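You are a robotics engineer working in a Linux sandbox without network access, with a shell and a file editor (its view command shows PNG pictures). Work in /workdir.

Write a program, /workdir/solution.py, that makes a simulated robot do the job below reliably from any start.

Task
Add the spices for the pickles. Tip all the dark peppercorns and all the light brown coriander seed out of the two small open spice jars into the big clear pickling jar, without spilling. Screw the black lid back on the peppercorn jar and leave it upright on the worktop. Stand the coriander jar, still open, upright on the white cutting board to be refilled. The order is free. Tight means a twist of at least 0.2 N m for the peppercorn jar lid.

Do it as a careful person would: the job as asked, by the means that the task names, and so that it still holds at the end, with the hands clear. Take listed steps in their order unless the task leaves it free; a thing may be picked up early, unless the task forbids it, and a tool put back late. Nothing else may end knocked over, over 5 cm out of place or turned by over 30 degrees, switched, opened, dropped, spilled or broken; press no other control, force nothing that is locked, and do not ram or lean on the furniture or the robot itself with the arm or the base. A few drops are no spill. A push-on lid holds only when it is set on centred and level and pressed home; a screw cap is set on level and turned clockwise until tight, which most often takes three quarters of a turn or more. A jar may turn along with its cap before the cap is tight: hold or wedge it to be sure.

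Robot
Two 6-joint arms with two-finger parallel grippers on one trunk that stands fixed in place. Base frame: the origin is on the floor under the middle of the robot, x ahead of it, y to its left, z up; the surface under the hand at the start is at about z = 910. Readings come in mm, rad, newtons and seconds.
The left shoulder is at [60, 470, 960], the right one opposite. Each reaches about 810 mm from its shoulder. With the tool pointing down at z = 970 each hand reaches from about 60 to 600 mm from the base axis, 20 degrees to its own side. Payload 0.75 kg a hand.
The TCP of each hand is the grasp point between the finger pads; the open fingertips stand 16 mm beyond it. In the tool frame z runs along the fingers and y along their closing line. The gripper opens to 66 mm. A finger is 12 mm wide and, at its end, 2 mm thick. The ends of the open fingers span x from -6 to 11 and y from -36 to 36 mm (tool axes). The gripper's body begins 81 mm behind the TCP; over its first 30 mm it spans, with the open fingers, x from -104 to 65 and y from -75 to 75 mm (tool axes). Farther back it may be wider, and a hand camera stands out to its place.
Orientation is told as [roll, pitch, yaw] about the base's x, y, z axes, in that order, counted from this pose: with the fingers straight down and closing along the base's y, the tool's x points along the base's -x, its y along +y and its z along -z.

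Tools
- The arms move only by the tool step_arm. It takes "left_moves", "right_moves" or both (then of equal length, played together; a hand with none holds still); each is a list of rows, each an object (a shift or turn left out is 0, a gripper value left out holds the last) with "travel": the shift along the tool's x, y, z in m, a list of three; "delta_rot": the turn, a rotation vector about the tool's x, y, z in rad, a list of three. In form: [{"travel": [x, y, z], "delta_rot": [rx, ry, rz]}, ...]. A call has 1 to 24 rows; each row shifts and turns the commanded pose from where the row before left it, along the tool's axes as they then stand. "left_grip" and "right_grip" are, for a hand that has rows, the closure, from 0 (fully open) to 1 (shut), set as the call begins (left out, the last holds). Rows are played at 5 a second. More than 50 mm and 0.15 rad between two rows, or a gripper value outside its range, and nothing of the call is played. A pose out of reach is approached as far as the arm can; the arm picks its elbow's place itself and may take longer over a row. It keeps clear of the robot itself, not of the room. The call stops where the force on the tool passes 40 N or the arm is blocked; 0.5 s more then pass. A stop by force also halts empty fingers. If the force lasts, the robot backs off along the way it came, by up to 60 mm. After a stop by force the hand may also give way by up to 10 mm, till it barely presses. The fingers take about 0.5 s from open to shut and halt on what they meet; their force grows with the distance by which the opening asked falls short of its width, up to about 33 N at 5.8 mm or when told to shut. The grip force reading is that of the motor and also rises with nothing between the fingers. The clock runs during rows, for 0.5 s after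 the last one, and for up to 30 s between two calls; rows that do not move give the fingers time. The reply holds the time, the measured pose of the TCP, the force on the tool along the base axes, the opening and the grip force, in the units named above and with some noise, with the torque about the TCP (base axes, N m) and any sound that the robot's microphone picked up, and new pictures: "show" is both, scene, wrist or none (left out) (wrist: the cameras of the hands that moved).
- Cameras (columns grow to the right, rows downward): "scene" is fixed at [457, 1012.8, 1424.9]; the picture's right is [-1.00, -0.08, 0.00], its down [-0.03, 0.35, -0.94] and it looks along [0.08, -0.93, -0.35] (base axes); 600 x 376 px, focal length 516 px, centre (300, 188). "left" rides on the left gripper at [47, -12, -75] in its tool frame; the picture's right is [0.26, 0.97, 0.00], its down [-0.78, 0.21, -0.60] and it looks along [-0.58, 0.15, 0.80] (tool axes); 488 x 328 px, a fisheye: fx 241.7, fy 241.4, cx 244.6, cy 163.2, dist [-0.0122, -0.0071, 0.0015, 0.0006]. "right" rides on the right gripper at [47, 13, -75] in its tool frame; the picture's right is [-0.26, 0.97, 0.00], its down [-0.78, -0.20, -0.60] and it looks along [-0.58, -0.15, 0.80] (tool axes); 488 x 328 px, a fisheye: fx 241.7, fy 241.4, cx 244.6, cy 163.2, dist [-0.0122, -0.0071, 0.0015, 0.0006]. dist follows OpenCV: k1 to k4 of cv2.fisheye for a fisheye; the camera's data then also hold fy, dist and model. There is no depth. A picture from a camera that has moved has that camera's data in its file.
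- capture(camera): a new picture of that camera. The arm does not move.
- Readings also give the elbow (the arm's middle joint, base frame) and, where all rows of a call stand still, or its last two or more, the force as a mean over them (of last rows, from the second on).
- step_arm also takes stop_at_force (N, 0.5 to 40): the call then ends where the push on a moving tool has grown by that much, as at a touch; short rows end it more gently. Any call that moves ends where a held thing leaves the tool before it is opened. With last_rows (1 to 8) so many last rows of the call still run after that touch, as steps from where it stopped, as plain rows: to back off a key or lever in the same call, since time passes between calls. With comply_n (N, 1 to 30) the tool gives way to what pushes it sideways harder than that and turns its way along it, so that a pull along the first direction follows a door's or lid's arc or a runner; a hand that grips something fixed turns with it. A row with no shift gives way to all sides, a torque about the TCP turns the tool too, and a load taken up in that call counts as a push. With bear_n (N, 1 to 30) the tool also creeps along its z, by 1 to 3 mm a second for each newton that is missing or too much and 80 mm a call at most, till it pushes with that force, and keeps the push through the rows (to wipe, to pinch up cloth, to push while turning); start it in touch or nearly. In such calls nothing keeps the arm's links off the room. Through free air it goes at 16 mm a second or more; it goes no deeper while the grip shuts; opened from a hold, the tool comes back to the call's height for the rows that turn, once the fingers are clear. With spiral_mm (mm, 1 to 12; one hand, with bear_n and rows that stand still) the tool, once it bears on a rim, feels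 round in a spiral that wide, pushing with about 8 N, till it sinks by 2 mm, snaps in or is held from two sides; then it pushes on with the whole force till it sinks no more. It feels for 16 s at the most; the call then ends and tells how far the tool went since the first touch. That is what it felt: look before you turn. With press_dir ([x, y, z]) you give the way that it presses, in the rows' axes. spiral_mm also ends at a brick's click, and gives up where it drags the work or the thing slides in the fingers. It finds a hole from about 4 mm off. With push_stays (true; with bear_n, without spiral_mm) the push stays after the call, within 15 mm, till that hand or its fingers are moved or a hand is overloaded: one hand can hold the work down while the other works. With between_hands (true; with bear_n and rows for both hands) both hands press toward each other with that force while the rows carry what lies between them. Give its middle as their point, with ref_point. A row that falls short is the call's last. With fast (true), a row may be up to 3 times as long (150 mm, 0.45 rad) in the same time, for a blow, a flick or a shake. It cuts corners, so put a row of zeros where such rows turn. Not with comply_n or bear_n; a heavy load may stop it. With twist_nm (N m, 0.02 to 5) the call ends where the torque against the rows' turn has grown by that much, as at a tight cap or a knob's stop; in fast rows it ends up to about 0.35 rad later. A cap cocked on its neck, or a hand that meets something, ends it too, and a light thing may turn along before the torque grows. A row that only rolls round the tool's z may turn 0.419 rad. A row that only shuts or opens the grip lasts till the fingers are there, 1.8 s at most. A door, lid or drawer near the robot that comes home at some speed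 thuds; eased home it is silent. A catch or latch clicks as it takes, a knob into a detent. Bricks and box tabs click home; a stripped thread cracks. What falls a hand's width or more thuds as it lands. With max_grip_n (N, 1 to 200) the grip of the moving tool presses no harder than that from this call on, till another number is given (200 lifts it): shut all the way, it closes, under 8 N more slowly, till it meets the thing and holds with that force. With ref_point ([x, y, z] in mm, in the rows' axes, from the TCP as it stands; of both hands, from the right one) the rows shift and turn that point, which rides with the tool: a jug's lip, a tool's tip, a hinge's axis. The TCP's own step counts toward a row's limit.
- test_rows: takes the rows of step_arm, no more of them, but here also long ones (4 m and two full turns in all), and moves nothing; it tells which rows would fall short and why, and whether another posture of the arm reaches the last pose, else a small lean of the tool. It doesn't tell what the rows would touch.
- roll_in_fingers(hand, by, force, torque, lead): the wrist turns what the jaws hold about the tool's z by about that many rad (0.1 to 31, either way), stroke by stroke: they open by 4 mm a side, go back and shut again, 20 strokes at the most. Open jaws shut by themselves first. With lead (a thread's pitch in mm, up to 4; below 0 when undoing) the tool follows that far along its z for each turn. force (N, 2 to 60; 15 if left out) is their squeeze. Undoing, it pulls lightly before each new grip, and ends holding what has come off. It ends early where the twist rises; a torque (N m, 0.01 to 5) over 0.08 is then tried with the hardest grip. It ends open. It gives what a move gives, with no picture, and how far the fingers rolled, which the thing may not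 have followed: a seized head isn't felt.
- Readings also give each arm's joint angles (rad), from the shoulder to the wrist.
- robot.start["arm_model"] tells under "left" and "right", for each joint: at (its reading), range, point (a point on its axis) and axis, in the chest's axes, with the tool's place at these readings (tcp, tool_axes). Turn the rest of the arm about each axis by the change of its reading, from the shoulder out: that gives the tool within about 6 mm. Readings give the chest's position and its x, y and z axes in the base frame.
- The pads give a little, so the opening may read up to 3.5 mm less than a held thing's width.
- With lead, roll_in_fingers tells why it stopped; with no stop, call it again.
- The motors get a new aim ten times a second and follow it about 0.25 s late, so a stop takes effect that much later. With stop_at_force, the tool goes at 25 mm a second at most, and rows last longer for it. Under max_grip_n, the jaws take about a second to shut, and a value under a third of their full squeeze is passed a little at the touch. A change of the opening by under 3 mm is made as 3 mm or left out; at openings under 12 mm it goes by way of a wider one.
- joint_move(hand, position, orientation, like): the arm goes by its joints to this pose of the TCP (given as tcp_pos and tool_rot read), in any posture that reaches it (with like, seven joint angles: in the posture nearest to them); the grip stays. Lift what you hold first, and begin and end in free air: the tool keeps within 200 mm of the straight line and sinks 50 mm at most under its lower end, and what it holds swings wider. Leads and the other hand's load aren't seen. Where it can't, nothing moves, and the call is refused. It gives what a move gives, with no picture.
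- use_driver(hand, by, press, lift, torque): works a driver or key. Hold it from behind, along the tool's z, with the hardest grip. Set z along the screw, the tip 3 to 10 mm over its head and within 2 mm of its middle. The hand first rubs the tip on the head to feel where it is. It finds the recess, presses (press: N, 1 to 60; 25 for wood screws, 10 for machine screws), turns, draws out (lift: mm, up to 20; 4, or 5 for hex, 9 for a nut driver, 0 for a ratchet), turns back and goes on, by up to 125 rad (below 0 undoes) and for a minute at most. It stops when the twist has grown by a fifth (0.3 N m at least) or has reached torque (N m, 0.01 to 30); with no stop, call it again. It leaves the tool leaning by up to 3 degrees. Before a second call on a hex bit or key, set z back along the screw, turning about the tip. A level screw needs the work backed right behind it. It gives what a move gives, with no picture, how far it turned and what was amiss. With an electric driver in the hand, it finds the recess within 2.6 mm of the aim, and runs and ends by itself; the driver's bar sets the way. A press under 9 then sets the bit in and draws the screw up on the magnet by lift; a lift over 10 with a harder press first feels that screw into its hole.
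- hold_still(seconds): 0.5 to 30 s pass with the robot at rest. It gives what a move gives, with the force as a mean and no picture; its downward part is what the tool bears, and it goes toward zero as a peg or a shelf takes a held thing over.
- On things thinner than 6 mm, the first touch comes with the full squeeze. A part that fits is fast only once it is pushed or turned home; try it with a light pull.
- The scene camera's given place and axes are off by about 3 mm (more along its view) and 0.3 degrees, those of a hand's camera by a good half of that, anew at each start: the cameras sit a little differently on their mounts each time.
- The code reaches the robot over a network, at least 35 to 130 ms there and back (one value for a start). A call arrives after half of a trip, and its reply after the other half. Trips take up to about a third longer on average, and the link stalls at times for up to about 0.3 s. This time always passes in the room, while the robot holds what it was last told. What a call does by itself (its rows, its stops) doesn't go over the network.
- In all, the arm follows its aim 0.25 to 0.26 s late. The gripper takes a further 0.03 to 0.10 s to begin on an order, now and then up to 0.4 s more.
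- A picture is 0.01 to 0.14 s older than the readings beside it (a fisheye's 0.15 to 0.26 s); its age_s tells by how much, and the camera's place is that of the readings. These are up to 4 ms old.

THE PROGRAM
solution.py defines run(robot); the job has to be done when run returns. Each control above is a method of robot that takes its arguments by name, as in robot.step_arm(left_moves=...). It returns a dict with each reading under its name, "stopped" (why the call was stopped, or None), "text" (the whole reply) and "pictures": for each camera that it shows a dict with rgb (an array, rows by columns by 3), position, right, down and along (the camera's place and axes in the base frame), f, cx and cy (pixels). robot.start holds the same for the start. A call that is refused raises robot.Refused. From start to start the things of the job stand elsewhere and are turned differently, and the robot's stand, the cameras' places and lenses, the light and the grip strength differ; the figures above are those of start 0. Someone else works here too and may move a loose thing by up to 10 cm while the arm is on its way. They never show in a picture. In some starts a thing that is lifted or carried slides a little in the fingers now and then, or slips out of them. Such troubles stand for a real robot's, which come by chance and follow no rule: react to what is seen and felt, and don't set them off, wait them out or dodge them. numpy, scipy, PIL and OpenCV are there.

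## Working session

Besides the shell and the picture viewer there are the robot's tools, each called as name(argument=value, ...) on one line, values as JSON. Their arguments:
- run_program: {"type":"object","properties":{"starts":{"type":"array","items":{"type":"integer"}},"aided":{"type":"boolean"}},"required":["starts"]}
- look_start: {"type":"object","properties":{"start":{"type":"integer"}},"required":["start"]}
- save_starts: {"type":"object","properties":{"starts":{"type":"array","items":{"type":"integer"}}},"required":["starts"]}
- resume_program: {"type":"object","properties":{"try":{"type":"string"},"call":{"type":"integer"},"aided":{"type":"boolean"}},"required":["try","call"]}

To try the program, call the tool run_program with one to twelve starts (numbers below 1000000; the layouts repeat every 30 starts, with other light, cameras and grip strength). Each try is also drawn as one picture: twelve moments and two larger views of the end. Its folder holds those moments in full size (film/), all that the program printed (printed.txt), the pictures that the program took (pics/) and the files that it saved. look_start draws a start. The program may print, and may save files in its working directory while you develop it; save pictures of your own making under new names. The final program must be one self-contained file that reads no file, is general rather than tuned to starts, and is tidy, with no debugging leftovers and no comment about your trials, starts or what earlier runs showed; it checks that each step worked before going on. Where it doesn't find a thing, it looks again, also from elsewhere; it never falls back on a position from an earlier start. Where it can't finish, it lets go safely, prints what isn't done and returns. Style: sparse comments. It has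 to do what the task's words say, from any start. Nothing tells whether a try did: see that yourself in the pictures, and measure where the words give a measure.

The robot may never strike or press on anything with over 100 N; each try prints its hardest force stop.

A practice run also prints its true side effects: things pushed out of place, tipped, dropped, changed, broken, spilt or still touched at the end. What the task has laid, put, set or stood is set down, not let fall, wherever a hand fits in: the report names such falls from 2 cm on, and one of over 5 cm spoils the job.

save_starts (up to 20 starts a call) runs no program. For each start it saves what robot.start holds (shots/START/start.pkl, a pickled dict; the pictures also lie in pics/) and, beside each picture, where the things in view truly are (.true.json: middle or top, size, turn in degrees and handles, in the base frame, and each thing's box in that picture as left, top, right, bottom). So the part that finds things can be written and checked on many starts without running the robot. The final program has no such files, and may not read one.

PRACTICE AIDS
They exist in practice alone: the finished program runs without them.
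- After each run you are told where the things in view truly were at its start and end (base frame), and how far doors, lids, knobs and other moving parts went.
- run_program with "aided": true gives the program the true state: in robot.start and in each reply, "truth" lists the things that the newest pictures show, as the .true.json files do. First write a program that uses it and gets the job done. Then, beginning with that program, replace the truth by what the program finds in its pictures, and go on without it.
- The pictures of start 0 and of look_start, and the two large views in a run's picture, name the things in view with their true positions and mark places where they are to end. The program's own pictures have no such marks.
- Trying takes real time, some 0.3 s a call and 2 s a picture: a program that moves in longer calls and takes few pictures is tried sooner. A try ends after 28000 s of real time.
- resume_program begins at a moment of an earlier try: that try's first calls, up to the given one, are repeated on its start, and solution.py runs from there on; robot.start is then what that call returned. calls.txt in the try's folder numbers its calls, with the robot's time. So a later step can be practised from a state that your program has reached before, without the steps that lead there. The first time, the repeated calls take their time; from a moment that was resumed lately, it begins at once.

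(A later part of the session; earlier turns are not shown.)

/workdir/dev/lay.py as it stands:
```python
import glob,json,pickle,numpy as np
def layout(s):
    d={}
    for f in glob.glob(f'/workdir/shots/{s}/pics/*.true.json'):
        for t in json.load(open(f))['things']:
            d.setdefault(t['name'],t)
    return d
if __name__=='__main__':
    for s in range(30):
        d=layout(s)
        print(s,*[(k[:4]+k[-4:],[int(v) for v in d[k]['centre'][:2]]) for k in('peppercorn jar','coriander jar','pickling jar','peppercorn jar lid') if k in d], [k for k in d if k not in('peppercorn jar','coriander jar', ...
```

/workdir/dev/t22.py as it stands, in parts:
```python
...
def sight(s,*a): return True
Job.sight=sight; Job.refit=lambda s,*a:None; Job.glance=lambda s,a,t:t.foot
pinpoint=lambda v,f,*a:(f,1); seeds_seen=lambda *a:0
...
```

```bash
cd /workdir/dev && cat src/d_scene.py src/e_plan.py
```

```text
# ---------------------------------------------------------------- the things

def ring(radius, height, count, middle=0, span=360, thickness=0.0):
    """A level circle or arc, in degrees from the viewer (at +x): points, tangents, sideways offsets."""
    a = (middle + ((np.arange(count) + 0.5) / count - 0.5) * span) * DEG
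    return np.c_[radius * np.cos(a), radius * np.sin(a), np.full(count, height), -np.sin(a), np.cos(a), 0 * a,
                 thickness / 2 * (-1) ** np.arange(count)]


def flanks(low, high, count):
    """The same for both sides of a silhouette, from one (radius, height) to another."""
    side = np.c_[np.linspace((0, *low), (0, *high), count),
                 np.tile(unit(np.subtract((0, *high), (0, *low))), (count, 1)), np.zeros(count)]
    return np.vstack([side, side * [1, -1, 1, 1, -1, 1, 1]])


def lattice(*spans):
    """All whole-numbered points within these spans of zero."""
    return np.array(list(itertools.product(*(range(-n, n + 1) for n in spans))), float)


class Look:
    """How a round thing shows: its edges, and tints as (marks on it, marks beside it, colour between them)."""

    def __init__(self, edges, *tints):
        self.edges, self.tints = np.vstack(edges), tints
        self.middle = self.edges[:, 2].mean()

    def score(self, views, feet, axes=UP, tinted=True):
        """How well the views agree with the thing having its foot and its axis at each of these."""
        feet, axes = np.broadcast_arrays(np.atleast_2d(feet), axes)
        total, weight = np.zeros((2, len(feet)))
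        for view in views:
            middles = feet + axes * self.middle
            eye = view.T[:3, 3] - middles
            far = np.linalg.norm(eye, axis=1)
            use = view.sample(view.gray, middles[:, None])[1][:, 0] & (far < 650)
            if not use.any():
                continue
            side = unit(np.cross(axes[use], eye[use]))
            frames = np.stack([np.cross(side, axes[use]), side, axes[use]], axis=1)
            foot = feet[use, None]
            tangents = self.edges[:, 3:6] @ frames
            points = foot + self.edges[:, :3] @ frames + self.edges[:, 6:] * unit(np.cross(tangents, eye[use, None]))
            dx, dy = unit(view.project(points + tangents) - view.project(points)).transpose(2, 0, 1)
            edge, seen = view.sample(view.edges(max(1, round(500 / np.median(far)) / 2)), points)
            agree = np.mean(seen * (edge[..., 0] * (dx * dx - dy * dy) + edge[..., 1] * 2 * dx * dy), axis=1)
            for *marks, colour in self.tints if tinted else ():
                (on, free_on), (off, free_off) = (view.sample(view.colour, foot + m[:, :3] @ frames) for m in marks)
                contrast = (on.mean(axis=1) - off.mean(axis=1)) @ colour
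                agree += np.minimum(contrast, 0.15) * (free_on.all(axis=1) & free_off.all(axis=1))
            near = np.minimum(1, (330 / far[use]) ** 2)
            total[use] += near * agree
            weight[use] += near * seen.mean(axis=1)
        return total / (weight + 0.15 * len(views))


class Thing:
    """A thing, with a sure score for it and its looks when standing and when fallen (empty, full).

    Its bulk is a list of drums: radius, height, and how much an overlap with that drum counts.
    """

    def __init__(self, name, bulk, sure, standing, *fallen):
        self.name, self.bulk, self.sure, self.standing, self.fallen = name, bulk, sure, standing, fallen
        self.radius, self.height = bulk[0][0], bulk[-1][1]
        self.foot, self.axis = None, UP
        self.full = self.unsure = self.lost = False

    def lies(self):
        return self.axis[2] < 0.5

    def look(self, axis):
        return self.fallen[self.full] if axis[2] < 0.5 else self.standing

    def middle(self):
        return self.foot + self.axis * self.look(self.axis).middle

    def drums(self):
        """Upright drums that cover it where it is: a point on the axis, the radius, the top and the weight."""
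        if self.lies():
            return [(self.foot + along * self.axis, 30, self.foot[2] + self.radius, 1) for along in (15, 45, 78)]
        return [(self.foot, radius, self.foot[2] + height, weight) for radius, height, weight in self.bulk]


GREEN = np.array([-1.0, 2.0, -1.0])
BLACK = np.array([0.25, -0.95, 0.5])
SEATED = 85.5  # height of the lid's lower edge on the neck before it is turned
BODY = [ring(24, 43.5, 10), flanks((24, 47), (24, 61), 3), flanks((21.5, 8), (21.5, 20), 2)]
LABEL = [ring(24, 43.5, 16), ring(23, 66, 12), flanks((24, 46), (24, 63), 5)]
PAPER = lattice(0, 2, 1) * [0, 8, 5] + 54 * UP, flanks((33, 45), (33, 65), 3), (-0.3, 0, 0.45)
SEEDS = lattice(0, 1, 1) * 8 + 18 * UP, flanks((33, 8), (33, 30), 3), (-0.08, -0.06, -0.08)


def spice_jar(name, colour):
    neck = [ring(18.6, 77.7, 24, thickness=2.0), flanks((23, 66), (19.5, 73), 2)]
    tint = ring(18.6, 77.7, 8), flanks((32, 45), (30, 80), 3), colour
    return Thing(name, [(24, 93, 1)], 0.24, Look(neck + BODY, tint),
                 Look(neck + LABEL, tint, PAPER), Look(neck + LABEL, tint, PAPER, SEEDS))


def small_lid(name, colour):
    tint = ring(12, 15, 6), ring(30, 7, 8), colour
    return Thing(name, [(20, 15, 1)], 0.38, Look([ring(20, 14, 20), ring(20, 0, 8, 0, 180)], tint))


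def capped_jar():
    lid = [ring(20, 97.5, 28), ring(20, 83.5, 8, 0, 180), ring(18.6, 77.7, 6, 0, 120, thickness=2.0)]
    tint = ring(12, 98, 6), flanks((32, 70), (30, 95), 3), BLACK
    return Thing("capped jar", [(24, 99, 1)], 0.24, Look(lid + BODY, tint), Look(lid + LABEL, tint, PAPER))


def pickling_jar():
    edges = [ring(55.3, 186.5, 40, thickness=7), ring(50, 180, 8, 180, 125), ring(50, 155.5, 8, 180, 100)]
    tint = ring(55.3, 186.5, 16), ring(68, 190, 16), (-0.3, 0, 0.15)
    bulk = [(80, 150, 0.25), (59, 190, 1)]  # its body is square: only the corners reach the outer drum
    return Thing("pickling jar", bulk, 0.15, Look(edges, tint))


def outline(*arcs):
    """Marks just on the dark and just on the light side of arcs, each led by its dark side's sign."""
    return [np.vstack([ring(radius + side * dark, *rest)[:, :3] for dark, radius, *rest in arcs])
            for side in (0.75, -0.75)]


NECK_RING = outline((1, 17, 78, 40), (-1, 20, 78, 40))
LID_OUTLINE = outline((-1, 20, 14.5, 28, 180, 160), (-1, 20, 0, 20, 0, 120))
LID_TOP = outline((-1, 20, 14.5, 40, 180, 220))


def pinpoint(view, foot, marks, spans, pull=0.0):
    """The foot within these spans, in mm, at which an outline shows most sharply; and that sharpness."""
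    toward = unit((view.T[:3, 3] - foot) * [1, 1, 0])
    frame = np.array([toward, np.cross(UP, toward), UP])
    best = foot
    for shifts in lattice(*spans), 0.25 * lattice(*np.minimum(spans, 4)):
        feet = best + shifts @ frame
        dark, light = (view.sample(view.colour, feet[:, None] + side @ frame)[0][..., 0] for side in marks)
        scores = np.tanh((light - dark) / 0.35).mean(axis=1) - pull * np.sum((feet - foot) ** 2, axis=1)
        best = feet[np.argmax(scores)]
    return best, scores.max()


def seeds_seen(arm, views):
    """The share of the held jar's bottom that is dark in all these views, whatever lies behind it."""
    points = np.vstack([ring(radius, height, radius * 2)[:, :3] for radius in (4, 10, 15) for height in (5, 10, 15)])
    dark = True
    for view in views:
        gray, seen = view.sample(blur(view.gray, 1.5), apply(arm.tool(view.angles) @ arm.held, points)[None])
        dark = dark & seen & (gray < 0.45 * np.percentile(view.gray, 80))
    return dark.sum() / max(1, seen.sum())


BOARD_HEIGHT = 10.0
CLUTTER_HEIGHT = 75.0


def depth(mask):
    """How far each cell of the worktop grid lies inside the mask."""
    return ndimage.distance_transform_edt(mask) * WORKTOP.cell


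def opened(mask, radius):
    return depth(depth(mask) <= radius) <= radius


def closed(mask, radius):
    return ~opened(~mask, radius)


def largest(mask):
    parts = ndimage.label(mask)[0]
    return mask & (parts == np.argmax(np.bincount(parts.ravel(), mask.ravel())))


def read_map(field, points):
    return ndimage.map_coordinates(field, np.moveaxis(WORKTOP.index(points), -1, 0), order=1, mode="nearest")


class Room:
    """Distance maps of the worktop, the white board and the clutter, from the colours seen on them."""

    def __init__(self, views, specks):
        cells = np.round(WORKTOP.index(specks)).astype(int)
        stone = np.zeros(WORKTOP.shape, bool)
        stone[tuple(cells[((cells >= 0) & (cells < WORKTOP.shape)).all(axis=1)].T)] = True
        layers = []
        for view in views:
            colour, seen = WORKTOP.flatten(view, view.colour, BOARD_HEIGHT)
            if (seen & stone).sum() > 30:
                colour -= np.median(colour[seen & grown(stone, 5)], axis=0)
                layers.append(np.ma.array(colour, mask=np.dstack([~seen] * 3)))
        colour = blur(np.ma.median(np.ma.stack(layers), axis=0).filled(0), 1.5)
        bluish, bright = colour[..., 2] - colour[..., 0] > 0.2, colour.mean(axis=2)
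        green = colour @ GREEN > 0.24
        white = bluish & (bright > 0.15) & (bright > ndimage.maximum_filter(bright, 7) - 0.06)

        slab = largest(opened(closed(bluish & (bright > 0.15) | green, 24), 100))
        room = depth(white) * slab
        if room.max() < 50:
            raise Trouble("no free part of a white board is seen")
        board = depth(~largest(room > 40)) <= 50
        clutter = opened(closed(bluish | green, 10) & ~board, 26) | green & slab

        top = np.zeros(WORKTOP.shape, np.uint8)
        solid = opened(closed(stone | slab, 40), 30).astype(np.uint8)
        cv2.fillConvexPoly(top, cv2.convexHull(cv2.findNonZero(solid)), 1)
        self.to_edge = depth(np.pad(top, 1))[1:-1, 1:-1]
        self.to_clutter = depth(~clutter)
        self.to_board = depth(~board)
        self.on_board = depth(board)

    def support(self, points):
        """The points, set on the worktop or on the board."""
        return np.c_[points[:, :2], TOP + BOARD_HEIGHT * (read_map(self.to_board, points) == 0)]


# ---------------------------------------------------------------- planning

APPROACH = 70.0  # the straight way in to a grip
LIFT = 40.0
ENOUGH = 9.0     # margins are mm of clearance or hundredths of a rad of joint travel, whichever is less
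TIGHTEST = -5.0  # where nothing else is possible: the drums and the clutter are drawn generously
GOOD = 18.0
AMPLE = 30.0


def grip(dip, height, beyond=0.0):
    """A standing thing's pose in the tool, with the point at `height` on its axis `beyond` the TCP."""
    return inv(backed(pose(tool_frame(0, dip * DEG), height * UP), beyond))


POURING_GRIPS = [grip(20, 52), grip(27, 52), grip(34, 52)]
MOVING_GRIPS = POURING_GRIPS + [grip(45, 55), grip(56, 56)]
HOLDING_GRIP = grip(5, 63, 5)
RAISING_GRIPS = MOVING_GRIPS + [HOLDING_GRIP]
TURNING_GRIP = grip(90, 8, 11.5)
LID_GRIPS = [TURNING_GRIP, grip(104, 8.5, 11.5), grip(118, 9, 11.5), grip(70, 9, 11.5)]
LOOK_ROLL, FULL_ROLL = 62, 170


def tipped(held, mouth, azimuth, roll):
    """The tool's pose with its jar rolled by so many degrees and the lip just short of the mouth's middle."""
    R = tool_frame(azimuth, np.interp(abs(roll), [0, 120, FULL_ROLL], [10, 10, 3]) * DEG, roll * DEG)
    axis = R @ held[:3, 2]
    lip = R @ apply(held, 93 * UP) - 15 * (UP - axis * axis[2])
    short = np.interp(abs(roll), [0, LOOK_ROLL], [50, 0]) * heading(azimuth) + 18 * axis
    height = np.interp(abs(roll), [0, LOOK_ROLL, 100, 130, FULL_ROLL], [275, 275, 262, 260, 291])
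    return pose(R, at(mouth - short - lip, height))


def choose(spots, *ratings):
    """The first spot that all ratings give a good margin, else the best one; and that margin."""
    best = None, 0.0
    for foot in spots:
        margin = AMPLE
        for rating in ratings:
            if margin > best[1]:
                margin = min(margin, rating(foot))
        if margin > best[1]:
            best = foot, margin
        if margin > GOOD:
            break
    return best


class Planner:
    def __init__(self, arms, things):
        self.arms, self.things = arms, things
        self.room = None

    def other(self, arm):
        return self.arms[1 - self.arms.index(arm)]

    def gaps(self, balls, ignore=(), floor=False, beside=None):
        """For each row of balls, its least distance from the room, the things and the balls `beside`."""
        centres, radii = balls[..., :3], balls[..., 3]

        def gap(out, top, weight=1.0):
            up = centres[..., 2] - top
            free = np.hypot(np.maximum(out, 0), np.maximum(up, 0)) + np.minimum(np.maximum(out, up), 0) - radii
            return np.maximum(free, weight * free)

        gaps = [gap(read_map(self.room.to_clutter, centres), TOP + CLUTTER_HEIGHT)]
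        if floor:
            gaps += [gap(0, TOP), gap(read_map(self.room.to_board, centres), TOP + BOARD_HEIGHT)]
        for thing in self.things:
            if thing.foot is not None and thing not in ignore and all(arm.load is not thing for arm in self.arms):
                gaps += [gap(np.linalg.norm((centres - point)[..., :2], axis=-1) - radius, top, weight)
                         for point, radius, top, weight in thing.drums()]
        if beside is not None:
            apart = np.linalg.norm(centres[..., None, :] - beside[:, :3], axis=-1) - beside[:, 3]
            gaps.append(apart.min(axis=-1) - radii)
        return np.min(gaps, axis=0).min(axis=-1)

    def margin(self, arm, poses, ignore=(), beside=None, width=OPEN):
        path = [arm.solve(T) for T in poses]
        slack = arm.slack(path)
        if slack < 0:
            return slack - AMPLE
        balls = np.array([arm.balls(angles, width) for angles in path])
        return min(slack, AMPLE, self.gaps(balls, ignore, beside=beside).min())

    def stance(self, arm, foot, held, ignore, beside=None, axis=UP):
        """The best margin for this grip of a thing at this foot, and the tool's pose for it."""
        lying = axis[2] < 0.5

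        def option(turn):
            R = np.column_stack([-UP, np.cross(UP, axis), axis]) if lying else about_z(arm.bearing(foot) + turn)
            T = pose(R, foot) @ inv(held)
            margin = self.margin(arm, [backed(T, APPROACH), T, shifted(T, LIFT * UP)], ignore, beside)
            return margin - abs(turn), turn, margin, T

        if lying:
            return option(0)[2:]
        turn = max(map(option, np.arange(-180, 180, 12) * DEG))[1]
        return max(map(option, turn + np.array([-8, -4, 0, 4, 8]) * DEG))[2:]

    def best_grip(self, arm, foot, grips, ignore, beside=None, axis=UP):
        """Margin, grip and tool pose; a later grip has to be clearly better than an earlier one."""
        best = None
        for held in grips:
            margin, T = self.stance(arm, foot, held, ignore, beside, axis)
            if best is None or margin > best[0] + 3:
                best = margin, held, T
            if best[0] > GOOD:
                break
        return best

    def pouring(self, arm, held, jar):
        """The best margin for pouring into the jar, the tool's azimuth and the way to roll."""
        options = []
        for turn, way in itertools.product(np.arange(-1.2, 1.21, 0.1), (-1, 1)):
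            azimuth = arm.bearing(jar.foot) + turn
            poses = [tipped(held, jar.foot, azimuth, way * roll) for roll in np.linspace(0, FULL_ROLL + 10, 9)]
            margin = arm.slack([arm.solve(T) for T in poses])
            options.append((min(margin, AMPLE) - 3 * abs(turn), margin, azimuth, way))
        return max(options)[1:]

    def stroke(self, arm, foot, ignore, holder, spare=0.0):
        """The longest clockwise run of headings through which the hand can turn a lid on a jar at this foot."""
        runs = [[]]
        for roll in np.arange(160, -161, -10) * DEG:
            turn = arm.bearing(foot) + roll
            T = pose(about_z(turn), foot + (SEATED - 3) * UP) @ inv(TURNING_GRIP)
            if self.margin(arm, [shifted(T, 30 * UP), T], ignore, holder - [0, 0, 0, spare], 48) > ENOUGH + spare:
                runs[-1].append(turn)
            else:
                runs.append([])
        return max(runs, key=len)[:19]

    def capping(self, turner, foot, ignore, spare=0.0):
        """The margin for one hand to hold a jar at this foot while the other turns its lid."""
        holder = self.other(turner)
        margin, T = self.stance(holder, foot, HOLDING_GRIP, ignore)
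        if margin < ENOUGH:
            return margin
        headings = self.stroke(turner, foot, ignore, holder.balls(holder.solve(T), 46), spare)
        return min(margin, 1.5 * (len(headings) - 1))

    def spots(self, thing, near, ignore=()):
        """Free places on the worktop, the nearest to `near` first."""
        feet = WORKTOP.points()[::8, ::8].reshape(-1, 3)
        free = (read_map(self.room.to_edge, feet) > 45) & (read_map(self.room.to_board, feet) > 50)
        free &= self.gaps(np.c_[feet, np.full(len(feet), thing.radius)][:, None], [thing, *ignore]) > 35
        return sorted(feet[free], key=lambda foot: np.linalg.norm(foot - near))[:500]

    def board_spots(self):
        feet = WORKTOP.points(BOARD_HEIGHT)[::4, ::4].reshape(-1, 3)
        inside = read_map(self.room.on_board, feet)
        return feet[np.argsort(-inside)[:np.sum(inside > 50)]]

    def viewpoints(self, arm, thing, beside):
        """Tool poses that show the thing between the fingers with nothing in the way, the best first."""
        point = thing.middle()
        options = []
        for turn, dip, far in itertools.product((0, -0.5, 0.5, -1, 1), (92, 78, 105, 68), (270, 330, 400, 470, 540)):
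            R = tool_frame(arm.bearing(point) + turn, dip * DEG)
            eye = point - far * R @ [-0.7, 0, 0.714]
            T = pose(R, eye - R @ arm.mount[:3, 3])
            sight = np.c_[np.linspace(eye, point, 8)[:-1], np.linspace(5, 22, 7)][None]
            margin = self.margin(arm, [T], beside=beside)
            if margin > GOOD and self.gaps(sight, [thing], beside=self.other(arm).bulk())[0] > 0:
                options.append((margin - 6 * abs(turn) - 0.025 * (dip - 92) ** 2 - 0.08 * far, T))
        return [T for _, T in sorted(options, key=lambda option: -option[0])]

    def exits(self, arm, angles):
        """Straight ways up from these angles."""
        T = arm.tool(angles)
        ways = [[angles]]
        slopes = UP, UP - 0.7 * heading(angles[0]), 0.6 * UP - T[:3, 2] * [1, 1, 0]
        for rise, way in itertools.product((60, 130, 210), slopes):
            ways.append([angles] + [arm.solve(P) for P in line(T, shifted(T, rise * way), 30)])
        return [way for way in ways if len(way) == 1 or arm.slack(way[1:]) > 2]

    def route(self, arm, goal):
        """The shortest of some ways to these angles that keeps clear of everything and spills nothing, or None."""
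        paths = []
        for out, back in itertools.product(self.exits(arm, arm.goal), self.exits(arm, goal)):
            for vias in ([], [(out[-1] + back[-1]) / 2 - [0, 0.3, 0, 0, 0, 0]], [arm.chain.home]):
                stops = [out[-1], *vias, back[-1]]
                paths.append(np.vstack([out, *map(sweep, stops, stops[1:]), *back[-2::-1]]))
        beside = self.other(arm).bulk()
        upright = min(math.cos(35 * DEG), (arm.tool(arm.goal) @ arm.held)[2, 2] - 0.06) if arm.load else -1
        best = -AMPLE, None
        for path in sorted(paths, key=len):
            if arm.slack(path) < -10:
                continue
            if arm.load and arm.load.full and min((arm.tool(angles) @ arm.held)[2, 2] for angles in path) < upright:
                continue
            balls = np.array([arm.bulk(angles) for angles in path])
            gaps = self.gaps(balls, floor=True, beside=beside)
            gone = np.r_[0, np.cumsum(np.linalg.norm(np.diff(balls[..., :3], axis=0), axis=-1).max(axis=1))]
            need = np.minimum(AMPLE, np.minimum(gaps[0] + 0.12 * gone, gaps[-1] + 0.12 * (gone[-1] - gone)))
            spare = (gaps - need).min()
            if spare > best[0] and (spare > -ENOUGH or gaps.min() > ENOUGH):
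                best = spare, path[1:]
            if spare > -3:
                break
        return best[1]
```

```bash
cd /workdir/dev && sed -n 1,330p src/f_job.py
```

```text
# ---------------------------------------------------------------- the job

SURVEY = [  # x, y to the arm's side, z, azimuth inward, dip, roll
    (380, 340, 1210, -30, 80, 120), (260, 550, 1320, 0, 60, 100), (440, 250, 1260, 10, 50, 120),
    (360, 110, 1280, 40, 50, 120), (330, 250, 1320, -10, 50, 110), (220, 60, 1250, 60, 60, -110),
    (400, 210, 1250, 100, 50, -120), (350, 240, 1310, 80, 50, -120)]
TIGHT = 0.26  # N m beyond the twist of a freely turning lid
LYING = [heading(azimuth * DEG) for azimuth in range(0, 360, 20)]
PUT_ERROR = 6.0  # how far a thing may come to stand from where it was to be put


def around(foot, reach, cell=2.0):
    return Grid(foot[:2] - reach, foot[:2] + reach, cell)


class Job:
    def __init__(self, robot):
        self.robot = robot
        self.troubles = Trouble, robot.Refused
        self.arms = [Arm(robot, name) for name in ("left", "right")]
        self.big = pickling_jar()
        self.lid = small_lid("black lid", BLACK)
        self.coriander = spice_jar("coriander jar", GREEN)
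        self.pepper = spice_jar("peppercorn jar", (-0.1, -0.2, 0.05))
        self.capped = capped_jar()  # takes the place of the lid and the peppercorn jar once they are joined
        self.things = [self.big, self.lid, small_lid("green lid", 0.6 * GREEN), self.coriander, self.pepper]
        for thing in self.things:
            thing.lost = True
        self.things.append(self.capped)
        self.coriander.full = self.pepper.full = True
        self.plan = Planner(self.arms, self.things)
        self.surveys = 0

    # ---- seeing

    def survey(self):
        """Look the worktop over, each time from other places, and find what is lost."""
        views = []
        shift = 30 * heading(2.4 * self.surveys) * (self.surveys > 0)
        self.surveys += 1
        for arm in self.arms:
            self.park(arm)
        for arm in self.arms:
            views.append(arm.look())
            for x, y, z, azimuth, dip, roll in SURVEY:
                R = tool_frame(-arm.side * azimuth * DEG, dip * DEG, arm.side * roll * DEG)
                arm.play(arm.rows(sweep(arm.goal, arm.solve(pose(R, shift + [x, arm.side * y, z])))))
                views.append(arm.look())
            arm.play(arm.rows(sweep(arm.goal, arm.chain.home)))
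        if self.plan.room is None:
            self.plan.room = Room(views, calibrate(self.arms, views))
        jars = self.coriander, self.pepper
        may_be_swapped = all(jar.foot is None for jar in jars)
        for thing in self.things:
            if thing.lost:
                self.locate(thing, views, Grid((200, -680), (760, 560), 4.0), 0.55)
        if may_be_swapped and not any(jar.lost for jar in jars):
            feet = [jar.foot for jar in jars]
            look = self.coriander.standing
            green = look.score(views, feet) - look.score(views, feet, tinted=False)
            self.pepper.foot, self.coriander.foot = (feet[k] for k in np.argsort(green))

    def search(self, thing, views, grid, ignore=(), axes=(UP,)):
        """The score, foot and axis with which the thing fits best at a free place on the grid."""
        room = self.plan.room
        places = room.support(grid.points().reshape(-1, 3))
        free = read_map(room.to_edge, places) > 0
        if len(axes) > 1:
            free &= read_map(room.to_clutter, places) > 15
        for other in self.things:
            if other is not thing and other not in ignore and self.rests(other):
                free &= np.linalg.norm((places - other.middle())[:, :2], axis=1) > 0.75 * (thing.radius + other.radius)
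        places = places[free] if free.any() else places

        def best(places, axes):
            fits = []
            for axis, part in itertools.product(axes, np.array_split(places, 1 + len(places) // 8000)):
                look = thing.look(axis)
                offset = (axis[2] < 0.5) * (thing.radius * UP - look.middle * axis)
                scores = look.score(views, part + offset, axis)
                fits.append((scores.max(), part[np.argmax(scores)], axis, offset))
            return max(fits, key=lambda fit: fit[0])

        _, place, axis, _ = best(places, axes)
        support = place[2]
        for shifts, turn in (1.5 * lattice(2, 2, 1), 6 * DEG), (0.4 * lattice(3, 3, 2), 2 * DEG):
            turns = lattice(2 * (len(axes) > 1))[:, 0] * turn
            score, place, axis, offset = best(place + shifts, [about_z(a) @ axis for a in turns])
        return score, np.r_[place[:2], support] + offset, axis

    def rests(self, thing):
        return thing.foot is not None and not (thing.lost or thing.unsure or self.carrier(thing))

    def join(self, foot):
        self.capped.foot = foot
        for thing in self.pepper, self.lid:
            thing.foot, thing.unsure, thing.lost = None, False, False

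    def locate(self, thing, views, grid, share):
        """Search the grid for the thing, down to a share of its sure score.

        A jar may have fallen over; the lid may be on its jar or have come off it.
        """
        pepper, capped, lid = self.pepper, self.capped, self.lid
        if thing is lid and not pepper.full and self.rests(pepper) and not pepper.lies():
            near = around(pepper.foot, 12)
            score, foot, _ = self.search(capped, views, near, [pepper])
            if score > max(share * capped.sure, self.search(pepper, views, near)[0]):
                self.join(foot)
                return True
        either = thing is capped or thing is pepper and not pepper.full and (lid.unsure or lid.lost)
        forms = [pepper, capped] if either else [thing]
        score, foot, axis, form = max(((*self.search(form, views, grid, forms), form) for form in forms),
                                      key=lambda fit: fit[0])
        if score < thing.sure and thing.fallen and thing.foot is not None:
            lying = self.search(thing, views, grid, axes=LYING)
            if lying[0] > max(score + 0.03, 1.45 * share * thing.sure):
                score, foot, axis, form = *lying, thing
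        if score < share * form.sure:
            return False
        if form is capped:
            self.join(foot)
        elif thing is capped:
            capped.foot, capped.unsure, capped.lost = None, False, False
            lid.foot, lid.unsure = foot, True
        form.foot, form.axis, form.unsure, form.lost = foot, axis, False, False
        return True

    def sight(self, thing, view):
        """Whether the view shows the thing standing about at its last place; a small thing's place is updated."""
        if thing is self.big:
            here, anywhere = (self.search(thing, [view], around(thing.foot, reach))[0] for reach in (6, 110))
            return here > max(0.1, anywhere - 0.04)
        score, foot, _ = self.search(thing, [view], around(thing.foot, 12))
        if score > thing.sure:
            thing.foot = foot
        return score > thing.sure

    def inspect(self, arm, thing, keep_free=()):
        """Look at the thing from above; unless it plainly stands in its place, look around it from several sides."""
        views, eyes, lay = [], [], thing.lies()
        for T in self.plan.viewpoints(arm, thing, np.vstack([self.plan.other(arm).bulk(), *keep_free])):
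            if len(views) < 3 and all(np.linalg.norm(T[:3, 3] - eye) > 90 for eye in eyes):
                eyes.append(T[:3, 3])
                self.travel(arm, T)
                views.append(arm.look())
                if not (thing.unsure or lay) and self.sight(thing, views[-1]):
                    return
        if not views:
            thing.lost = True
            raise Trouble(f"the {arm.name} hand cannot get a view of the {thing.name}")
        if not self.locate(thing, views, around(thing.middle(), 140, 2.5), 1.1 - 0.13 * len(views)):
            thing.lost = True
            raise Trouble(f"the {thing.name} is not seen where it was")
        if thing.foot is None:
            raise Trouble("the lid is not where it was thought to be")
        if thing.lies() and not lay:
            raise Trouble(f"the {thing.name} has fallen over")

    def glance(self, arm, thing, least=0.15):
        """The thing's foot as a close view shows it; None if it is not about at its place."""
        view = arm.look()
        ahead = unit((thing.middle() - view.T[:3, 3]) * [1, 1, 0])
        shifts = lattice(5, 10, 3) @ [2 * ahead, np.cross(UP, ahead), 0.8 * UP]
        scores = thing.look(thing.axis).score([view], thing.foot + shifts, thing.axis)
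        best = np.argmax(scores - 0.004 * np.linalg.norm(shifts, axis=1))
        if scores[best] < least or np.linalg.norm(shifts[best]) > 11:
            return None
        shift = shifts[best] * [1, 1, 0]
        if thing is self.lid:
            foot, sharpness = pinpoint(view, thing.foot + shift, LID_OUTLINE, (6, 6, 4))
            return foot if sharpness > 0.4 else None
        return thing.foot + (shift if thing.lies() else shift - ahead * (shift @ ahead))

    def refit(self, arm, view):
        """See how the load lies in the fingers now."""
        thing, T = arm.load, arm.tool(view.angles)
        if thing is self.lid:
            foot, sharpness = pinpoint(view, (T @ arm.held)[:3, 3], LID_OUTLINE, (7, 1, 7), 0.012)
            if sharpness > 0.2:
                arm.held = pose(arm.held[:3, :3], apply(inv(T), foot) * [1, 0, 1])
            return
        for step, turn, spans in ((2.0, 4 * DEG, (7, 7, 4)), (0.5, 1.5 * DEG, (3, 3, 2))):
            changes = lattice(*spans) * [step, step, turn]
            fits = np.array([pose(about_y(a), [x, 0, z]) @ arm.held for x, z, a in changes])
            scores = thing.standing.score([view], (T @ fits)[:, :3, 3], (T @ fits)[:, :3, 2], tinted=False)
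            best = np.argmax(scores - 0.004 * np.linalg.norm(changes * [1, 1, 1 / DEG], axis=1))
            if scores[best] < 0.1:
                return
            arm.held = fits[best]

    # ---- moving things

    def travel(self, arm, T):
        other = self.plan.other(arm)
        path = self.plan.route(arm, arm.solve(T))
        if path is None and not other.load and not other.parked():
            aside = self.plan.route(other, other.chain.home)
            if aside is not None:
                other.play(other.rows(aside))
                path = self.plan.route(arm, arm.solve(T))
        if path is None:
            raise Trouble(f"the {arm.name} arm has no clear way")
        arm.play(arm.rows(path))

    def park(self, arm):
        if self.plan.room and not arm.parked():
            self.travel(arm, arm.tool(arm.chain.home))

    def take(self, arm, thing, grips):
        """Grip the thing where it stands, looking again at each stage of the way there."""
        other = self.plan.other(arm)
        if not other.load:
            self.park(other)
        planned = thing.middle()
        for _ in range(4):
            self.inspect(arm, thing)
            if np.linalg.norm(thing.middle() - planned) > 25:
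                raise Trouble(f"the {thing.name} has been moved")
            margin, held, T = self.plan.best_grip(arm, thing.foot, grips, [thing], other.bulk(), thing.axis)
            if margin < (2 if other.load else TIGHTEST):
                raise Trouble(f"the {arm.name} hand has no room at the {thing.name}")
            self.travel(arm, backed(T, APPROACH))
            arm.settle(2.5)
            foot = self.glance(arm, thing)
            if foot is None:
                continue
            aim = shifted(T, (foot - thing.foot) * [1, 1, 0])
            arm.move(backed(aim, APPROACH - 15))
            arm.move(aim, 10)
            arm.settle()
            if not thing.lies():
                foot = self.glance(arm, thing, 0.09)
            if foot is not None:
                closer = shifted(T, (foot - thing.foot) * [1, 1, 0])
                if np.linalg.norm(closer - aim) > 2:
                    arm.move(closer)
                    arm.settle()
                if arm.shut(thing):
                    arm.load, arm.held = thing, pose(held[:3, :3], apply(inv(arm.tool()), foot) * [1, 0, 1])
                    thing.foot, thing.axis = self.resting_place(arm), UP
                    return
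                arm.open()
            arm.move(backed(aim, APPROACH), 12)
        thing.lost = True
        raise Trouble(f"the {thing.name} could not be gripped")

    def pick(self, arm, thing, grips):
        self.take(arm, thing, grips)
        arm.move(shifted(arm.tool(arm.goal), LIFT * UP), 12)

    def let_go(self, arm):
        arm.open()
        arm.move(backed(arm.tool(arm.goal), APPROACH), 12)

    def put(self, arm, foot):
        """Set the load down upright at this foot and see that it stands there."""
        thing = arm.load
        margin, T = self.plan.stance(arm, foot, arm.held, [thing], self.plan.other(arm).bulk())
        if margin < 0:
            raise Trouble(f"the {thing.name} cannot be set down there")
        place = T @ arm.held
        self.travel(arm, shifted(T, LIFT * UP))
        self.refit(arm, arm.look())
        T = place @ inv(arm.held)
        arm.move(shifted(T, 10 * UP), 12)
        arm.settle()
        arm.move(shifted(T, -4 * UP), 4)
        thing.foot = foot
        self.let_go(arm)
        if self.glance(arm, thing) is None:
            self.inspect(arm, thing)

    def carrier(self, thing):
        return next((arm for arm in self.arms if arm.load is thing), None)

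    def put_where(self, arm, spots, *ratings):
        beside = self.plan.other(arm).bulk()
        foot, margin = choose(spots, lambda foot: self.plan.stance(arm, foot, arm.held, [arm.load], beside)[0],
                              *ratings)
        if margin < ENOUGH / 2:
            raise Trouble(f"there is no good place for the {arm.load.name}")
        self.put(arm, foot)

    def bring(self, thing, grips, rating, near, first):
        """Unless the thing's place has a fair rating, move it to such a place, close to `near`."""
        arm = self.carrier(thing)
        if not arm:
            if rating(thing.foot) >= ENOUGH:
                return
            arm = max((first, self.plan.other(first)),
                      key=lambda arm: min(ENOUGH, self.plan.best_grip(arm, thing.foot, grips, [thing])[0]))
            self.pick(arm, thing, grips)
        self.put_where(arm, self.plan.spots(thing, near), rating)

    def fetch(self, arm, jar):
        """Get the jar into this hand; the other hand passes it over the worktop if it is out of reach."""
        if arm.load is not jar:
            self.bring(jar, MOVING_GRIPS, lambda foot: self.plan.best_grip(arm, foot, POURING_GRIPS, [jar])[0],
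                       at((300, 0), 0), self.plan.other(arm))
            self.pick(arm, jar, POURING_GRIPS)

    def stand_up(self, jar):
        arm = max(self.arms,
                  key=lambda arm: self.plan.best_grip(arm, jar.foot, RAISING_GRIPS, [jar], axis=jar.axis)[0])
        self.pick(arm, jar, RAISING_GRIPS)
        self.put_where(arm, self.plan.spots(jar, jar.foot))

    # ---- the steps

    def empty(self, jar):
        arm = max(self.arms, key=lambda arm: 100 * min(ENOUGH, self.plan.pouring(arm, POURING_GRIPS[1], self.big)[0])
                  - 0.1 * arm.distance(jar.foot))
        self.fetch(arm, jar)
        self.pour(arm, self.plan.other(arm))

    def pour(self, arm, watcher):
        """Tip the load out while the other hand's camera watches the pickling jar."""
        def poses(first, last, step):
            angles = np.linspace(first, last, 1 + math.ceil(abs(last - first) / step))
            return [tipped(arm.held, mouth, azimuth, way * angle) for angle in angles]

        def roll(first, last, step):
            arm.follow(poses(first, last, step)[1:])

        for _ in range(4):
            mouth = self.big.foot
            margin, azimuth, way = self.plan.pouring(arm, arm.held, self.big)
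```

```bash
cd /workdir/dev && sed -n 331,612p src/f_job.py
```

```text
            if margin < 0:
                raise Trouble(f"the {arm.name} hand cannot reach the pickling jar")
            swept = [arm.bulk(arm.solve(T)) for T in poses(0, FULL_ROLL, 35)]
            if not self.plan.viewpoints(watcher, self.big, np.vstack([arm.bulk(), *swept])):
                self.travel(arm, backed(tipped(arm.held, mouth, azimuth, 0), 100))
            self.inspect(watcher, self.big, swept)
            if np.linalg.norm(self.big.foot - mouth) > 10:
                continue
            self.travel(arm, tipped(arm.held, mouth, azimuth, 0))
            roll(0, LOOK_ROLL, 7)
            arm.settle(3)
            self.refit(arm, arm.look())
            if self.sight(self.big, watcher.look()):
                break
            roll(LOOK_ROLL, 0, 7)
            self.big.unsure = True
        else:
            raise Trouble("the pickling jar's mouth is not seen under the lip")
        try:
            roll(LOOK_ROLL, 72, 4)
            arm.settle(3)
            roll(72, 120, 2.5)
            roll(120, FULL_ROLL, 2.5)
            for _ in range(2):
                roll(FULL_ROLL, FULL_ROLL - 16, 8)
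                roll(FULL_ROLL - 16, FULL_ROLL, 8)
            arm.play([{}] * 4)
        except Trouble:
            if arm.holds():
                misses = [np.linalg.norm(difference(T, arm.tool())[3:]) for T in poses(0, FULL_ROLL, 1)]
                roll(np.argmin(misses), 0, 7)
            raise
        self.refit(arm, arm.look())
        turned_over = (arm.tool() @ arm.held)[2, 2] < math.cos(135 * DEG)
        views = []
        for first, last in (FULL_ROLL, LOOK_ROLL), (LOOK_ROLL, 0):
            roll(first, last, 8)
            views.append(arm.look())
        if not turned_over or seeds_seen(arm, views) > 0.2:
            raise Trouble(f"the {arm.load.name} is not empty yet")
        arm.load.full = False
        self.park(watcher)

    def stand_on_board(self):
        jar, spots = self.coriander, self.plan.board_spots()
        arm = min(self.arms, key=lambda arm: arm.distance(spots[0]))
        self.fetch(arm, jar)
        self.put_where(arm, spots)
        if read_map(self.plan.room.on_board, jar.foot[None])[0] < 35:
            raise Trouble("the coriander jar does not stand well within the board")

    def arrange(self, turner):
        """Stand the peppercorn jar where both hands can work on it, and the lid where it can be gripped level."""
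        jar, lid, plan = self.pepper, self.lid, self.plan
        holder, both = plan.other(turner), [jar, lid]

        def capping(foot):
            return plan.capping(turner, foot, both, PUT_ERROR)

        def leaves_lid(foot):
            return plan.best_grip(turner, lid.foot, LID_GRIPS, both, stack(jar, pose(np.eye(3), foot)))[0]

        front = at((280, 100 * turner.side), 0)
        site, margin = choose(plan.spots(jar, front), capping, leaves_lid)
        if margin < 1.5 * ENOUGH:
            site, margin = choose(plan.spots(jar, front, [lid]), capping)
            if margin < ENOUGH:
                raise Trouble("there is no place where both hands can work on the peppercorn jar")
            self.bring(jar, MOVING_GRIPS, leaves_lid, site + [0, 150 * turner.side, 0], turner)
        elif self.carrier(jar):
            self.bring(jar, MOVING_GRIPS, lambda foot: min(capping(foot), leaves_lid(foot)), site, turner)
        if plan.capping(turner, jar.foot, both) >= ENOUGH:
            site = jar.foot
        hold = holder.solve(plan.stance(holder, site, HOLDING_GRIP, both)[1])
        beside = np.vstack([holder.balls(hold), stack(jar, pose(np.eye(3), site))])
        self.bring(lid, LID_GRIPS, lambda foot: plan.stance(turner, foot, TURNING_GRIP, [lid], beside)[0],
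                   lid.foot, turner)
        if plan.capping(turner, jar.foot, [jar]) < ENOUGH:
            self.bring(jar, MOVING_GRIPS, lambda foot: plan.capping(turner, foot, [jar], PUT_ERROR), site, turner)

    def cap(self):
        """One hand holds the jar on the worktop; the other sets the lid on, unless it lies there, and turns it."""
        plan = self.plan
        if self.capped.foot is None:
            jar = self.pepper
            turner = min(self.arms, key=lambda arm: arm.distance(self.lid.foot))
            self.arrange(turner)
        else:
            jar = self.capped
            turner = max(self.arms, key=lambda arm: plan.capping(arm, jar.foot, [jar]))
            self.bring(jar, MOVING_GRIPS, lambda foot: plan.capping(turner, foot, [jar]), jar.foot, turner)
        holder = plan.other(turner)
        self.take(holder, jar, [HOLDING_GRIP])
        holder.move(shifted(holder.tool(holder.goal), -2 * UP))
        headings = plan.stroke(turner, jar.foot, [jar, self.lid], holder.balls(holder.goal, holder.width), -2)
        if len(headings) < 5:
            raise Trouble("the hand has no room to turn the lid")
        if jar is self.pepper:
            self.pick(turner, self.lid, [TURNING_GRIP])
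            self.seat(turner, holder, headings[0])
        self.screw(turner, holder, headings)
        self.park(turner)
        self.let_go(holder)
        self.inspect(holder, self.capped)

    def seat(self, turner, holder, azimuth):
        """Set the lid level on the neck: by sight, and by feel if it comes to rest on the rim."""
        jar = self.pepper

        def over(height, aside=1.5):  # seen from one side, the lid seems that much farther off than it is
            return pose(about_z(azimuth), jar.foot + height * UP + aside * heading(azimuth)) @ inv(turner.held)

        def lid_place():
            holder.note(turner.reply)
            return (turner.tool() @ turner.held)[:3, 3] - jar.foot - (self.resting_place(holder) - stood)

        self.travel(turner, over(140, 22))
        turner.settle(2)
        view = turner.look()
        self.refit(turner, view)
        holder.note(turner.reply)
        stood = self.resting_place(holder)
        jar.foot, sharpness = pinpoint(view, stood, NECK_RING, (12, 12, 0))
        if sharpness < 0.2:
            raise Trouble("the jar's neck is not seen under the lid")
        turner.move(over(125))
        turner.move(over(104), 8)
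        turner.settle(0.7)
        turner.move(over(SEATED - 1), 2)
        sunk = max(SEATED + 4, lid_place()[2] - 5)
        for width, doubtful in (3, SEATED + 2), (5, sunk):
            if lid_place()[2] > doubtful:
                turner.feel([{}] * 4, bear_n=6, spiral_mm=width)
                turner.forget_aim()
        if lid_place()[2] > sunk or np.linalg.norm(lid_place()[:2]) > 8 or not turner.holds():
            before = lid_place()[2]
            turner.move(shifted(turner.tool(), LIFT * UP), 8)
            if lid_place()[2] > before + 0.4 * LIFT:  # else the thread has caught it after all
                raise Trouble("the lid does not go onto the neck")
        self.join(jar.foot)
        turner.load, holder.load = None, self.capped

    def screw(self, turner, holder, headings):
        """Turn the lid stroke by stroke until it has resisted twice running, with the hand at different headings."""
        jar, twists, resisted = self.capped, [], None

        def on_lid(azimuth, height):
            return pose(about_z(azimuth), jar.foot + height * UP) @ inv(turner.held)

        def regrip(azimuth):
            turner.held = TURNING_GRIP
            self.swing(turner, on_lid(azimuth, SEATED + 20))
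            lid, sharpness = pinpoint(turner.look(), jar.foot + (SEATED - 1.5) * UP, LID_TOP, (14, 14, 0))
            if sharpness < 0.33:
                raise Trouble("the lid is not seen on the jar")
            jar.foot = np.r_[lid[:2], jar.foot[2]]
            turner.move(on_lid(azimuth, SEATED + 12))
            turner.move(on_lid(azimuth, SEATED - 1), 6)
            turner.settle(1.2)
            if not turner.shut(self.lid):
                raise Trouble("the lid could not be gripped on the jar")

        def stroke(azimuth, last):
            """Turn in steps that shrink as the twist grows; the heading at which the lid is tight, or None."""
            step, tight = 0.04, 0
            while azimuth - step > last:
                azimuth -= step
                turner.feel(turner.rows([turner.solve(on_lid(azimuth, SEATED - 4))]))
                holder.note(turner.reply)
                if turner.reply["stopped"] or not (turner.holds() and holder.holds()):
                    raise Trouble(turner.reply["stopped"] or "a hand has lost its grip while the lid was turned")
                twists.append(turner.reply[turner.name + "_ft_torque"][2])
                twist = twists[-1] - np.clip(np.median(twists), 0.05, 0.15)
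                tight += twist > TIGHT
                if tight == 3:
                    break
                step = 0.04 if twist > TIGHT / 2 else 0.14
            return azimuth if tight > 1 else None

        for count in range(14):
            first = headings[len(headings) // 2 if resisted is not None and headings[0] - resisted < 0.5 else 0]
            last = headings[-1] if count else max(headings[-1], first - 90 * DEG)  # a grip across squares the lid
            if turner.width > OPEN - 3:
                regrip(first)
            before, resisted = resisted, stroke(first, last)
            jar.foot = np.r_[(turner.tool() @ turner.held)[:2, 3], jar.foot[2]]
            turner.open()
            turner.move(shifted(turner.tool(), 24 * UP), 8)
            if before is not None and resisted is not None:
                return
        raise Trouble("the lid does not become tight")

    def swing(self, arm, T):
        """Go to the pose by the joints if the hand is about there already, else by a planned way."""
        if np.linalg.norm(T[:3, 3] - arm.tool()[:3, 3]) < 20:
            arm.play(arm.rows(sweep(arm.goal, arm.solve(T))))
        else:
            self.travel(arm, T)

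    # ---- when something goes wrong

    def resting_place(self, arm):
        """Where the load would stand if it went straight down."""
        return self.plan.room.support((arm.tool() @ arm.held)[None, :3, 3])[0]

    def clearance(self, arm):
        """How high the hand carries its load, if it has one."""
        return (arm.tool() @ arm.held)[2, 3] - self.resting_place(arm)[2] if arm.load and arm.holds() else 0.0

    def release(self, arm):
        """Free the hand: what it still holds is set down first."""
        arm.forget_aim()
        thing = arm.load
        if thing and thing is not self.lid and arm.squeeze > 8 and 28 < arm.width < 40:  # caught by its neck
            arm.held = pose(arm.held[:3, :3], -84 * arm.held[:3, 2])
            arm.gripped = arm.width
        if self.clearance(arm) > 20:
            self.put_where(arm, self.plan.spots(thing, self.resting_place(arm)))
            return
        if self.clearance(arm) > 2:
            arm.move(shifted(arm.tool(), -self.clearance(arm) * UP), 4)
        if thing:
            thing.foot, thing.unsure, arm.load = self.resting_place(arm), True, None
        if arm.width < OPEN - 3 or self.plan.gaps(arm.bulk()[None])[0] < ENOUGH:
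            self.let_go(arm)

    def clear_hands(self):
        if self.plan.room is None:
            return
        for arm in self.arms:
            arm.note(self.robot.hold_still(seconds=0.5))
        for arm in sorted(self.arms, key=lambda arm: (self.clearance(arm) > 20, -arm.tool()[2, 3])):
            for action in self.release, self.park:
                try:
                    action(arm)
                except self.troubles as trouble:
                    print("Trouble:", trouble)

    def recover(self, things):
        """Find what has been dropped, moved or lost, and stand it up if it lies."""
        for thing in things:
            if thing.unsure and not thing.lost:
                self.inspect(min(self.arms, key=lambda arm: arm.distance(thing.foot)), thing)
        if any(thing.lost for thing in things):
            self.survey()
        for thing in things:
            if thing.lost:
                raise Trouble(f"the {thing.name} is not found")
            if thing.lies():
                self.stand_up(thing)

    def attempt(self, step, needs):
        for count in range(10):
            for thing in needs:
                thing.lost |= count == 5 and thing.foot is not None
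            try:
                self.recover(needs)
                step()
                return True
            except self.troubles as trouble:
                print("Trouble:", trouble)
                self.clear_hands()
        return False

    def do(self):
        """Returns the steps that are not done."""
        undone = []
        for steps in (
                [("tip the coriander in", lambda: self.empty(self.coriander), [self.coriander, self.big]),
                 ("stand the coriander jar on the board", self.stand_on_board, [self.coriander])],
                [("tip the peppercorns in", lambda: self.empty(self.pepper), [self.pepper, self.big]),
                 ("screw the lid on the peppercorn jar", self.cap, [self.capped, self.pepper, self.lid])]):
            while steps and self.attempt(*steps[0][1:]):
                steps.pop(0)
            undone += [name for name, _, _ in steps]
        self.clear_hands()
        return undone


def run(robot):
    undone = Job(robot).do()
    print("Not done: " + "; ".join(undone) + "." if undone else "All done.")
```

```bash
cd /workdir/dev && sed -i 's/Job.glance=lambda s,a,t:t.foot/Job.glance=lambda s,a,t,*k:t.foot/' t22.py && cat t75.py && export OMP_NUM_THREADS=1 && (timeout 560 python t22.py $(seq 0 14) > p0.txt 2>&1 & timeout 560 python t22.py $(seq 15 29) > p1.txt 2>&1; wait); cat p0.txt p1.txt | cut -c1-220
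```

```text
# random layouts, ideal robot
src=open('t22.py').read(); head,main=src.split("if __name__=='__main__':")
exec(head)
def make(s):
    g=np.random.default_rng(s); J=Job(Fake(st)); U=g.uniform; n=np.linalg.norm
    for a in J.arms: a.note=lambda r:None
    lid=at((g.choice([330,380,430]),g.choice([20,120,120,170,170,220])),0)
    R=Room.__new__(Room)
    for k,v in RD.items(): setattr(R,k,ndimage.shift(v,(lid[:2]-[380,120])/2,order=0,mode='nearest'))
    J.plan.room=R; G=lid-[25,200,0]
    while True:
        B=lid+[U(75,140),U(-175,-25),0]; P=lid+[U(-20,140),U(-10,190),0]; C=lid+[U(-35,140),U(-420,-230),0]; Ld=lid.copy()
        if g.random()<.7: X=[P,C,Ld][g.integers(3)]; X+=U(50,100)*heading(U(0,6.3))
        S=np.array([P,C,Ld])
        if min(n(S-B,axis=1))>118 and min(n(S-G,axis=1))>58 and min(n(P-Ld),n(P-C),n(C-Ld))>58 and read_map(R.to_clutter,S).min()>38 and read_map(R.to_edge,S).min()>30: break
    J.big.foot,J.pepper.foot,J.coriander.foot,J.lid.foot,J.things[2].foot=B,P,C,Ld,G
    for t in J.things: t.lost=False
    print('[L%d,%d B%d,%d P%d,%d C%d,%d G%d,%d]'%tuple(np.array([Ld,B,P,C,G])[:,:2].ravel()),end=' ')
    return J
exec('if __name__=="__main__":'+main)
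0 cpu28 t279 r:cor20/m30 ->(656,-416) l:pep20/m30 ->(312,120) l:bla118/m24 ->(376,216) r:pep5/m30 l:bla90/m22 l-stroke19
1 cpu5 t289 r:cor20/m30 ->(600,-464) l:pep20/m30 ->(312,248) l:bla118/m19 ->(424,200) r:pep5/m27 l:bla90/m26 l-stroke19
2 cpu23 t283 r:cor20/m30 ->(656,-416) l:pep20/m30 ->(312,104) l:bla104/m25 ->(360,184) r:pep5/m30 l:bla90/m25 l-stroke19
3 cpu5 t292 r:cor20/m30 ->(632,-472) l:pep20/m30 ->(408,200) l:bla118/m21 ->(504,216) r:pep5/m21 l:bla90/m27 l-stroke19
4 cpu3 t282 r:cor20/m30 ->(704,-416) l:pep20/m30 ->(376,232) l:bla90/m15 ->(504,200) r:pep5/m19 l:bla90/m25 l-stroke19
5 cpu18 t267 r:cor20/m30 ->(696,-368) l:pep20/m30 ->(376,152) r:pep5/m2 l:bla90/m17 l-stroke14
6 cpu4 t285 r:cor20/m30 ->(696,-568) r:pep20/m30 ->(408,168) l:bla118/m-6 ->(504,152) r:pep5/m30 l:bla90/m25 l-stroke19
7 cpu26 t285 r:cor20/m30 ->(656,-416) l:pep20/m30 ->(312,120) l:bla118/m30 ->(376,200) r:pep5/m30 l:bla90/m25 l-stroke19
8 cpu22 t280 r:cor20/m30 ->(592,-368) l:pep20/m30 ->(264,264) l:bla118/m22 ->(392,232) r:pep5/m22 l:bla90/m25 l-stroke19
9 cpu31 t282 r:cor20/m30 ->(600,-416) l:pep20/m30 ->(280,280) l:bla104/m15 ->(392,232) r:pep5/m16 l:bla90/m28 l-stroke19
10 cpu4 t357 r:cor20/m30 ->(360,-8) l:cor20/m20 ->(360,-8) r:cor34/m22 ->(680,-472) l:pep20/m30 ->(392,216) l:bla118/m17 ->(488,248) r:pep5/m25 l:bla90/m25 l-stroke19
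11 cpu4 t289 r:cor20/m30 ->(600,-464) l:pep20/m30 ->(344,200) l:bla118/m19 ->(456,152) r:pep5/m30 l:bla90/m23 l-stroke19
12 cpu30 t279 r:cor20/m30 ->(656,-416) l:pep20/m30 ->(312,120) l:bla118/m29 ->(376,216) r:pep5/m30 l:bla90/m30 l-stroke19
13 cpu4 t293 r:cor20/m30 ->(600,-464) l:pep20/m30 ->(344,200) l:bla118/m24 ->(440,200) r:pep5/m30 l:bla90/m23 l-stroke19
14 cpu25 t331 l:cor20/m19 ->(312,40) r:cor34/m21 ->(656,-416) l:pep20/m30 ->(312,40) l:bla118/m18 ->(328,168) r:pep5/m30 l:bla90/m20 l-stroke19
15 cpu5 t287 r:cor20/m30 ->(600,-464) l:pep20/m30 ->(344,200) l:bla118/m29 ->(456,184) r:pep5/m30 l:bla90/m29 l-stroke19
16 cpu28 t283 r:cor20/m30 ->(640,-368) l:pep20/m30 ->(312,168) l:bla104/m23 ->(376,248) r:pep5/m30 l:bla90/m27 l-stroke14
17 cpu3 t278 r:cor20/m30 ->(656,-416) l:pep20/m30 ->(328,232) l:bla118/m21 ->(440,184) r:pep5/m30 l:bla90/m28 l-stroke19
18 cpu30 t287 r:cor20/m30 ->(680,-472) l:pep20/m30 ->(376,232) l:bla118/m18 ->(520,216) r:pep5/m18 l:bla90/m30 l-stroke19
19 cpu35 t275 r:cor20/m30 ->(640,-368) l:pep20/m30 ->(312,168) l:bla118/m30 ->(376,248) r:pep5/m30 l:bla90/m22 l-stroke12
20 cpu5 t282 r:cor20/m30 ->(600,-464) l:pep20/m30 ->(344,200) l:bla118/m30 ->(456,120) r:pep5/m30 l:bla90/m28 l-stroke19
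21 cpu5 t290 r:cor20/m30 ->(600,-464) l:pep20/m30 ->(360,200) l:bla118/m25 ->(472,136) r:pep5/m30 l:bla90/m22 l-stroke19
22 cpu36 t293 r:cor20/m30 ->(600,-464) l:pep20/m30 ->(280,264) l:bla118/m18 ->(408,216) r:pep5/m23 l:bla90/m25 l-stroke19
23 cpu29 t365 r:cor20/m-1 ->(312,-56) l:cor27/m20 ->(312,-56) r:cor20/m30 ->(640,-368) l:pep20/m30 ->(312,104) l:bla118/m27 ->(344,248) r:pep5/m30 l:bla90/m24 l-stroke19
24 cpu4 t288 r:cor20/m30 ->(600,-464) l:pep20/m30 ->(344,200) l:bla118/m25 ->(440,200) r:pep5/m30 l:bla90/m24 l-stroke19
25 cpu4 t284 r:cor20/m30 ->(632,-472) l:pep20/m30 ->(328,232) l:bla104/m18 ->(440,216) r:pep5/m27 l:bla90/m23 l-stroke19
26 cpu5 t297 r:cor20/m30 ->(592,-568) l:pep20/m30 ->(344,168) l:bla118/m22 ->(440,200) r:pep5/m30 l:bla90/m30 l-stroke19
27 cpu3 t289 r:cor20/m13 ->(680,-472) l:pep20/m30 ->(392,200) l:bla90/m18 ->(504,152) r:pep5/m29 l:bla90/m23 l-stroke19
28 cpu25 t304 l:cor20/m15 ->(312,-56) r:cor20/m30 ->(640,-368) l:pep20/m30 ->(312,104) r:pep5/m9 l:bla90/m9 l-stroke19
29 cpu5 t290 r:cor20/m30 ->(600,-464) l:pep20/m30 ->(344,200) l:bla104/m20 ->(440,200) r:pep5/m30 l:bla90/m22 l-stroke19
```

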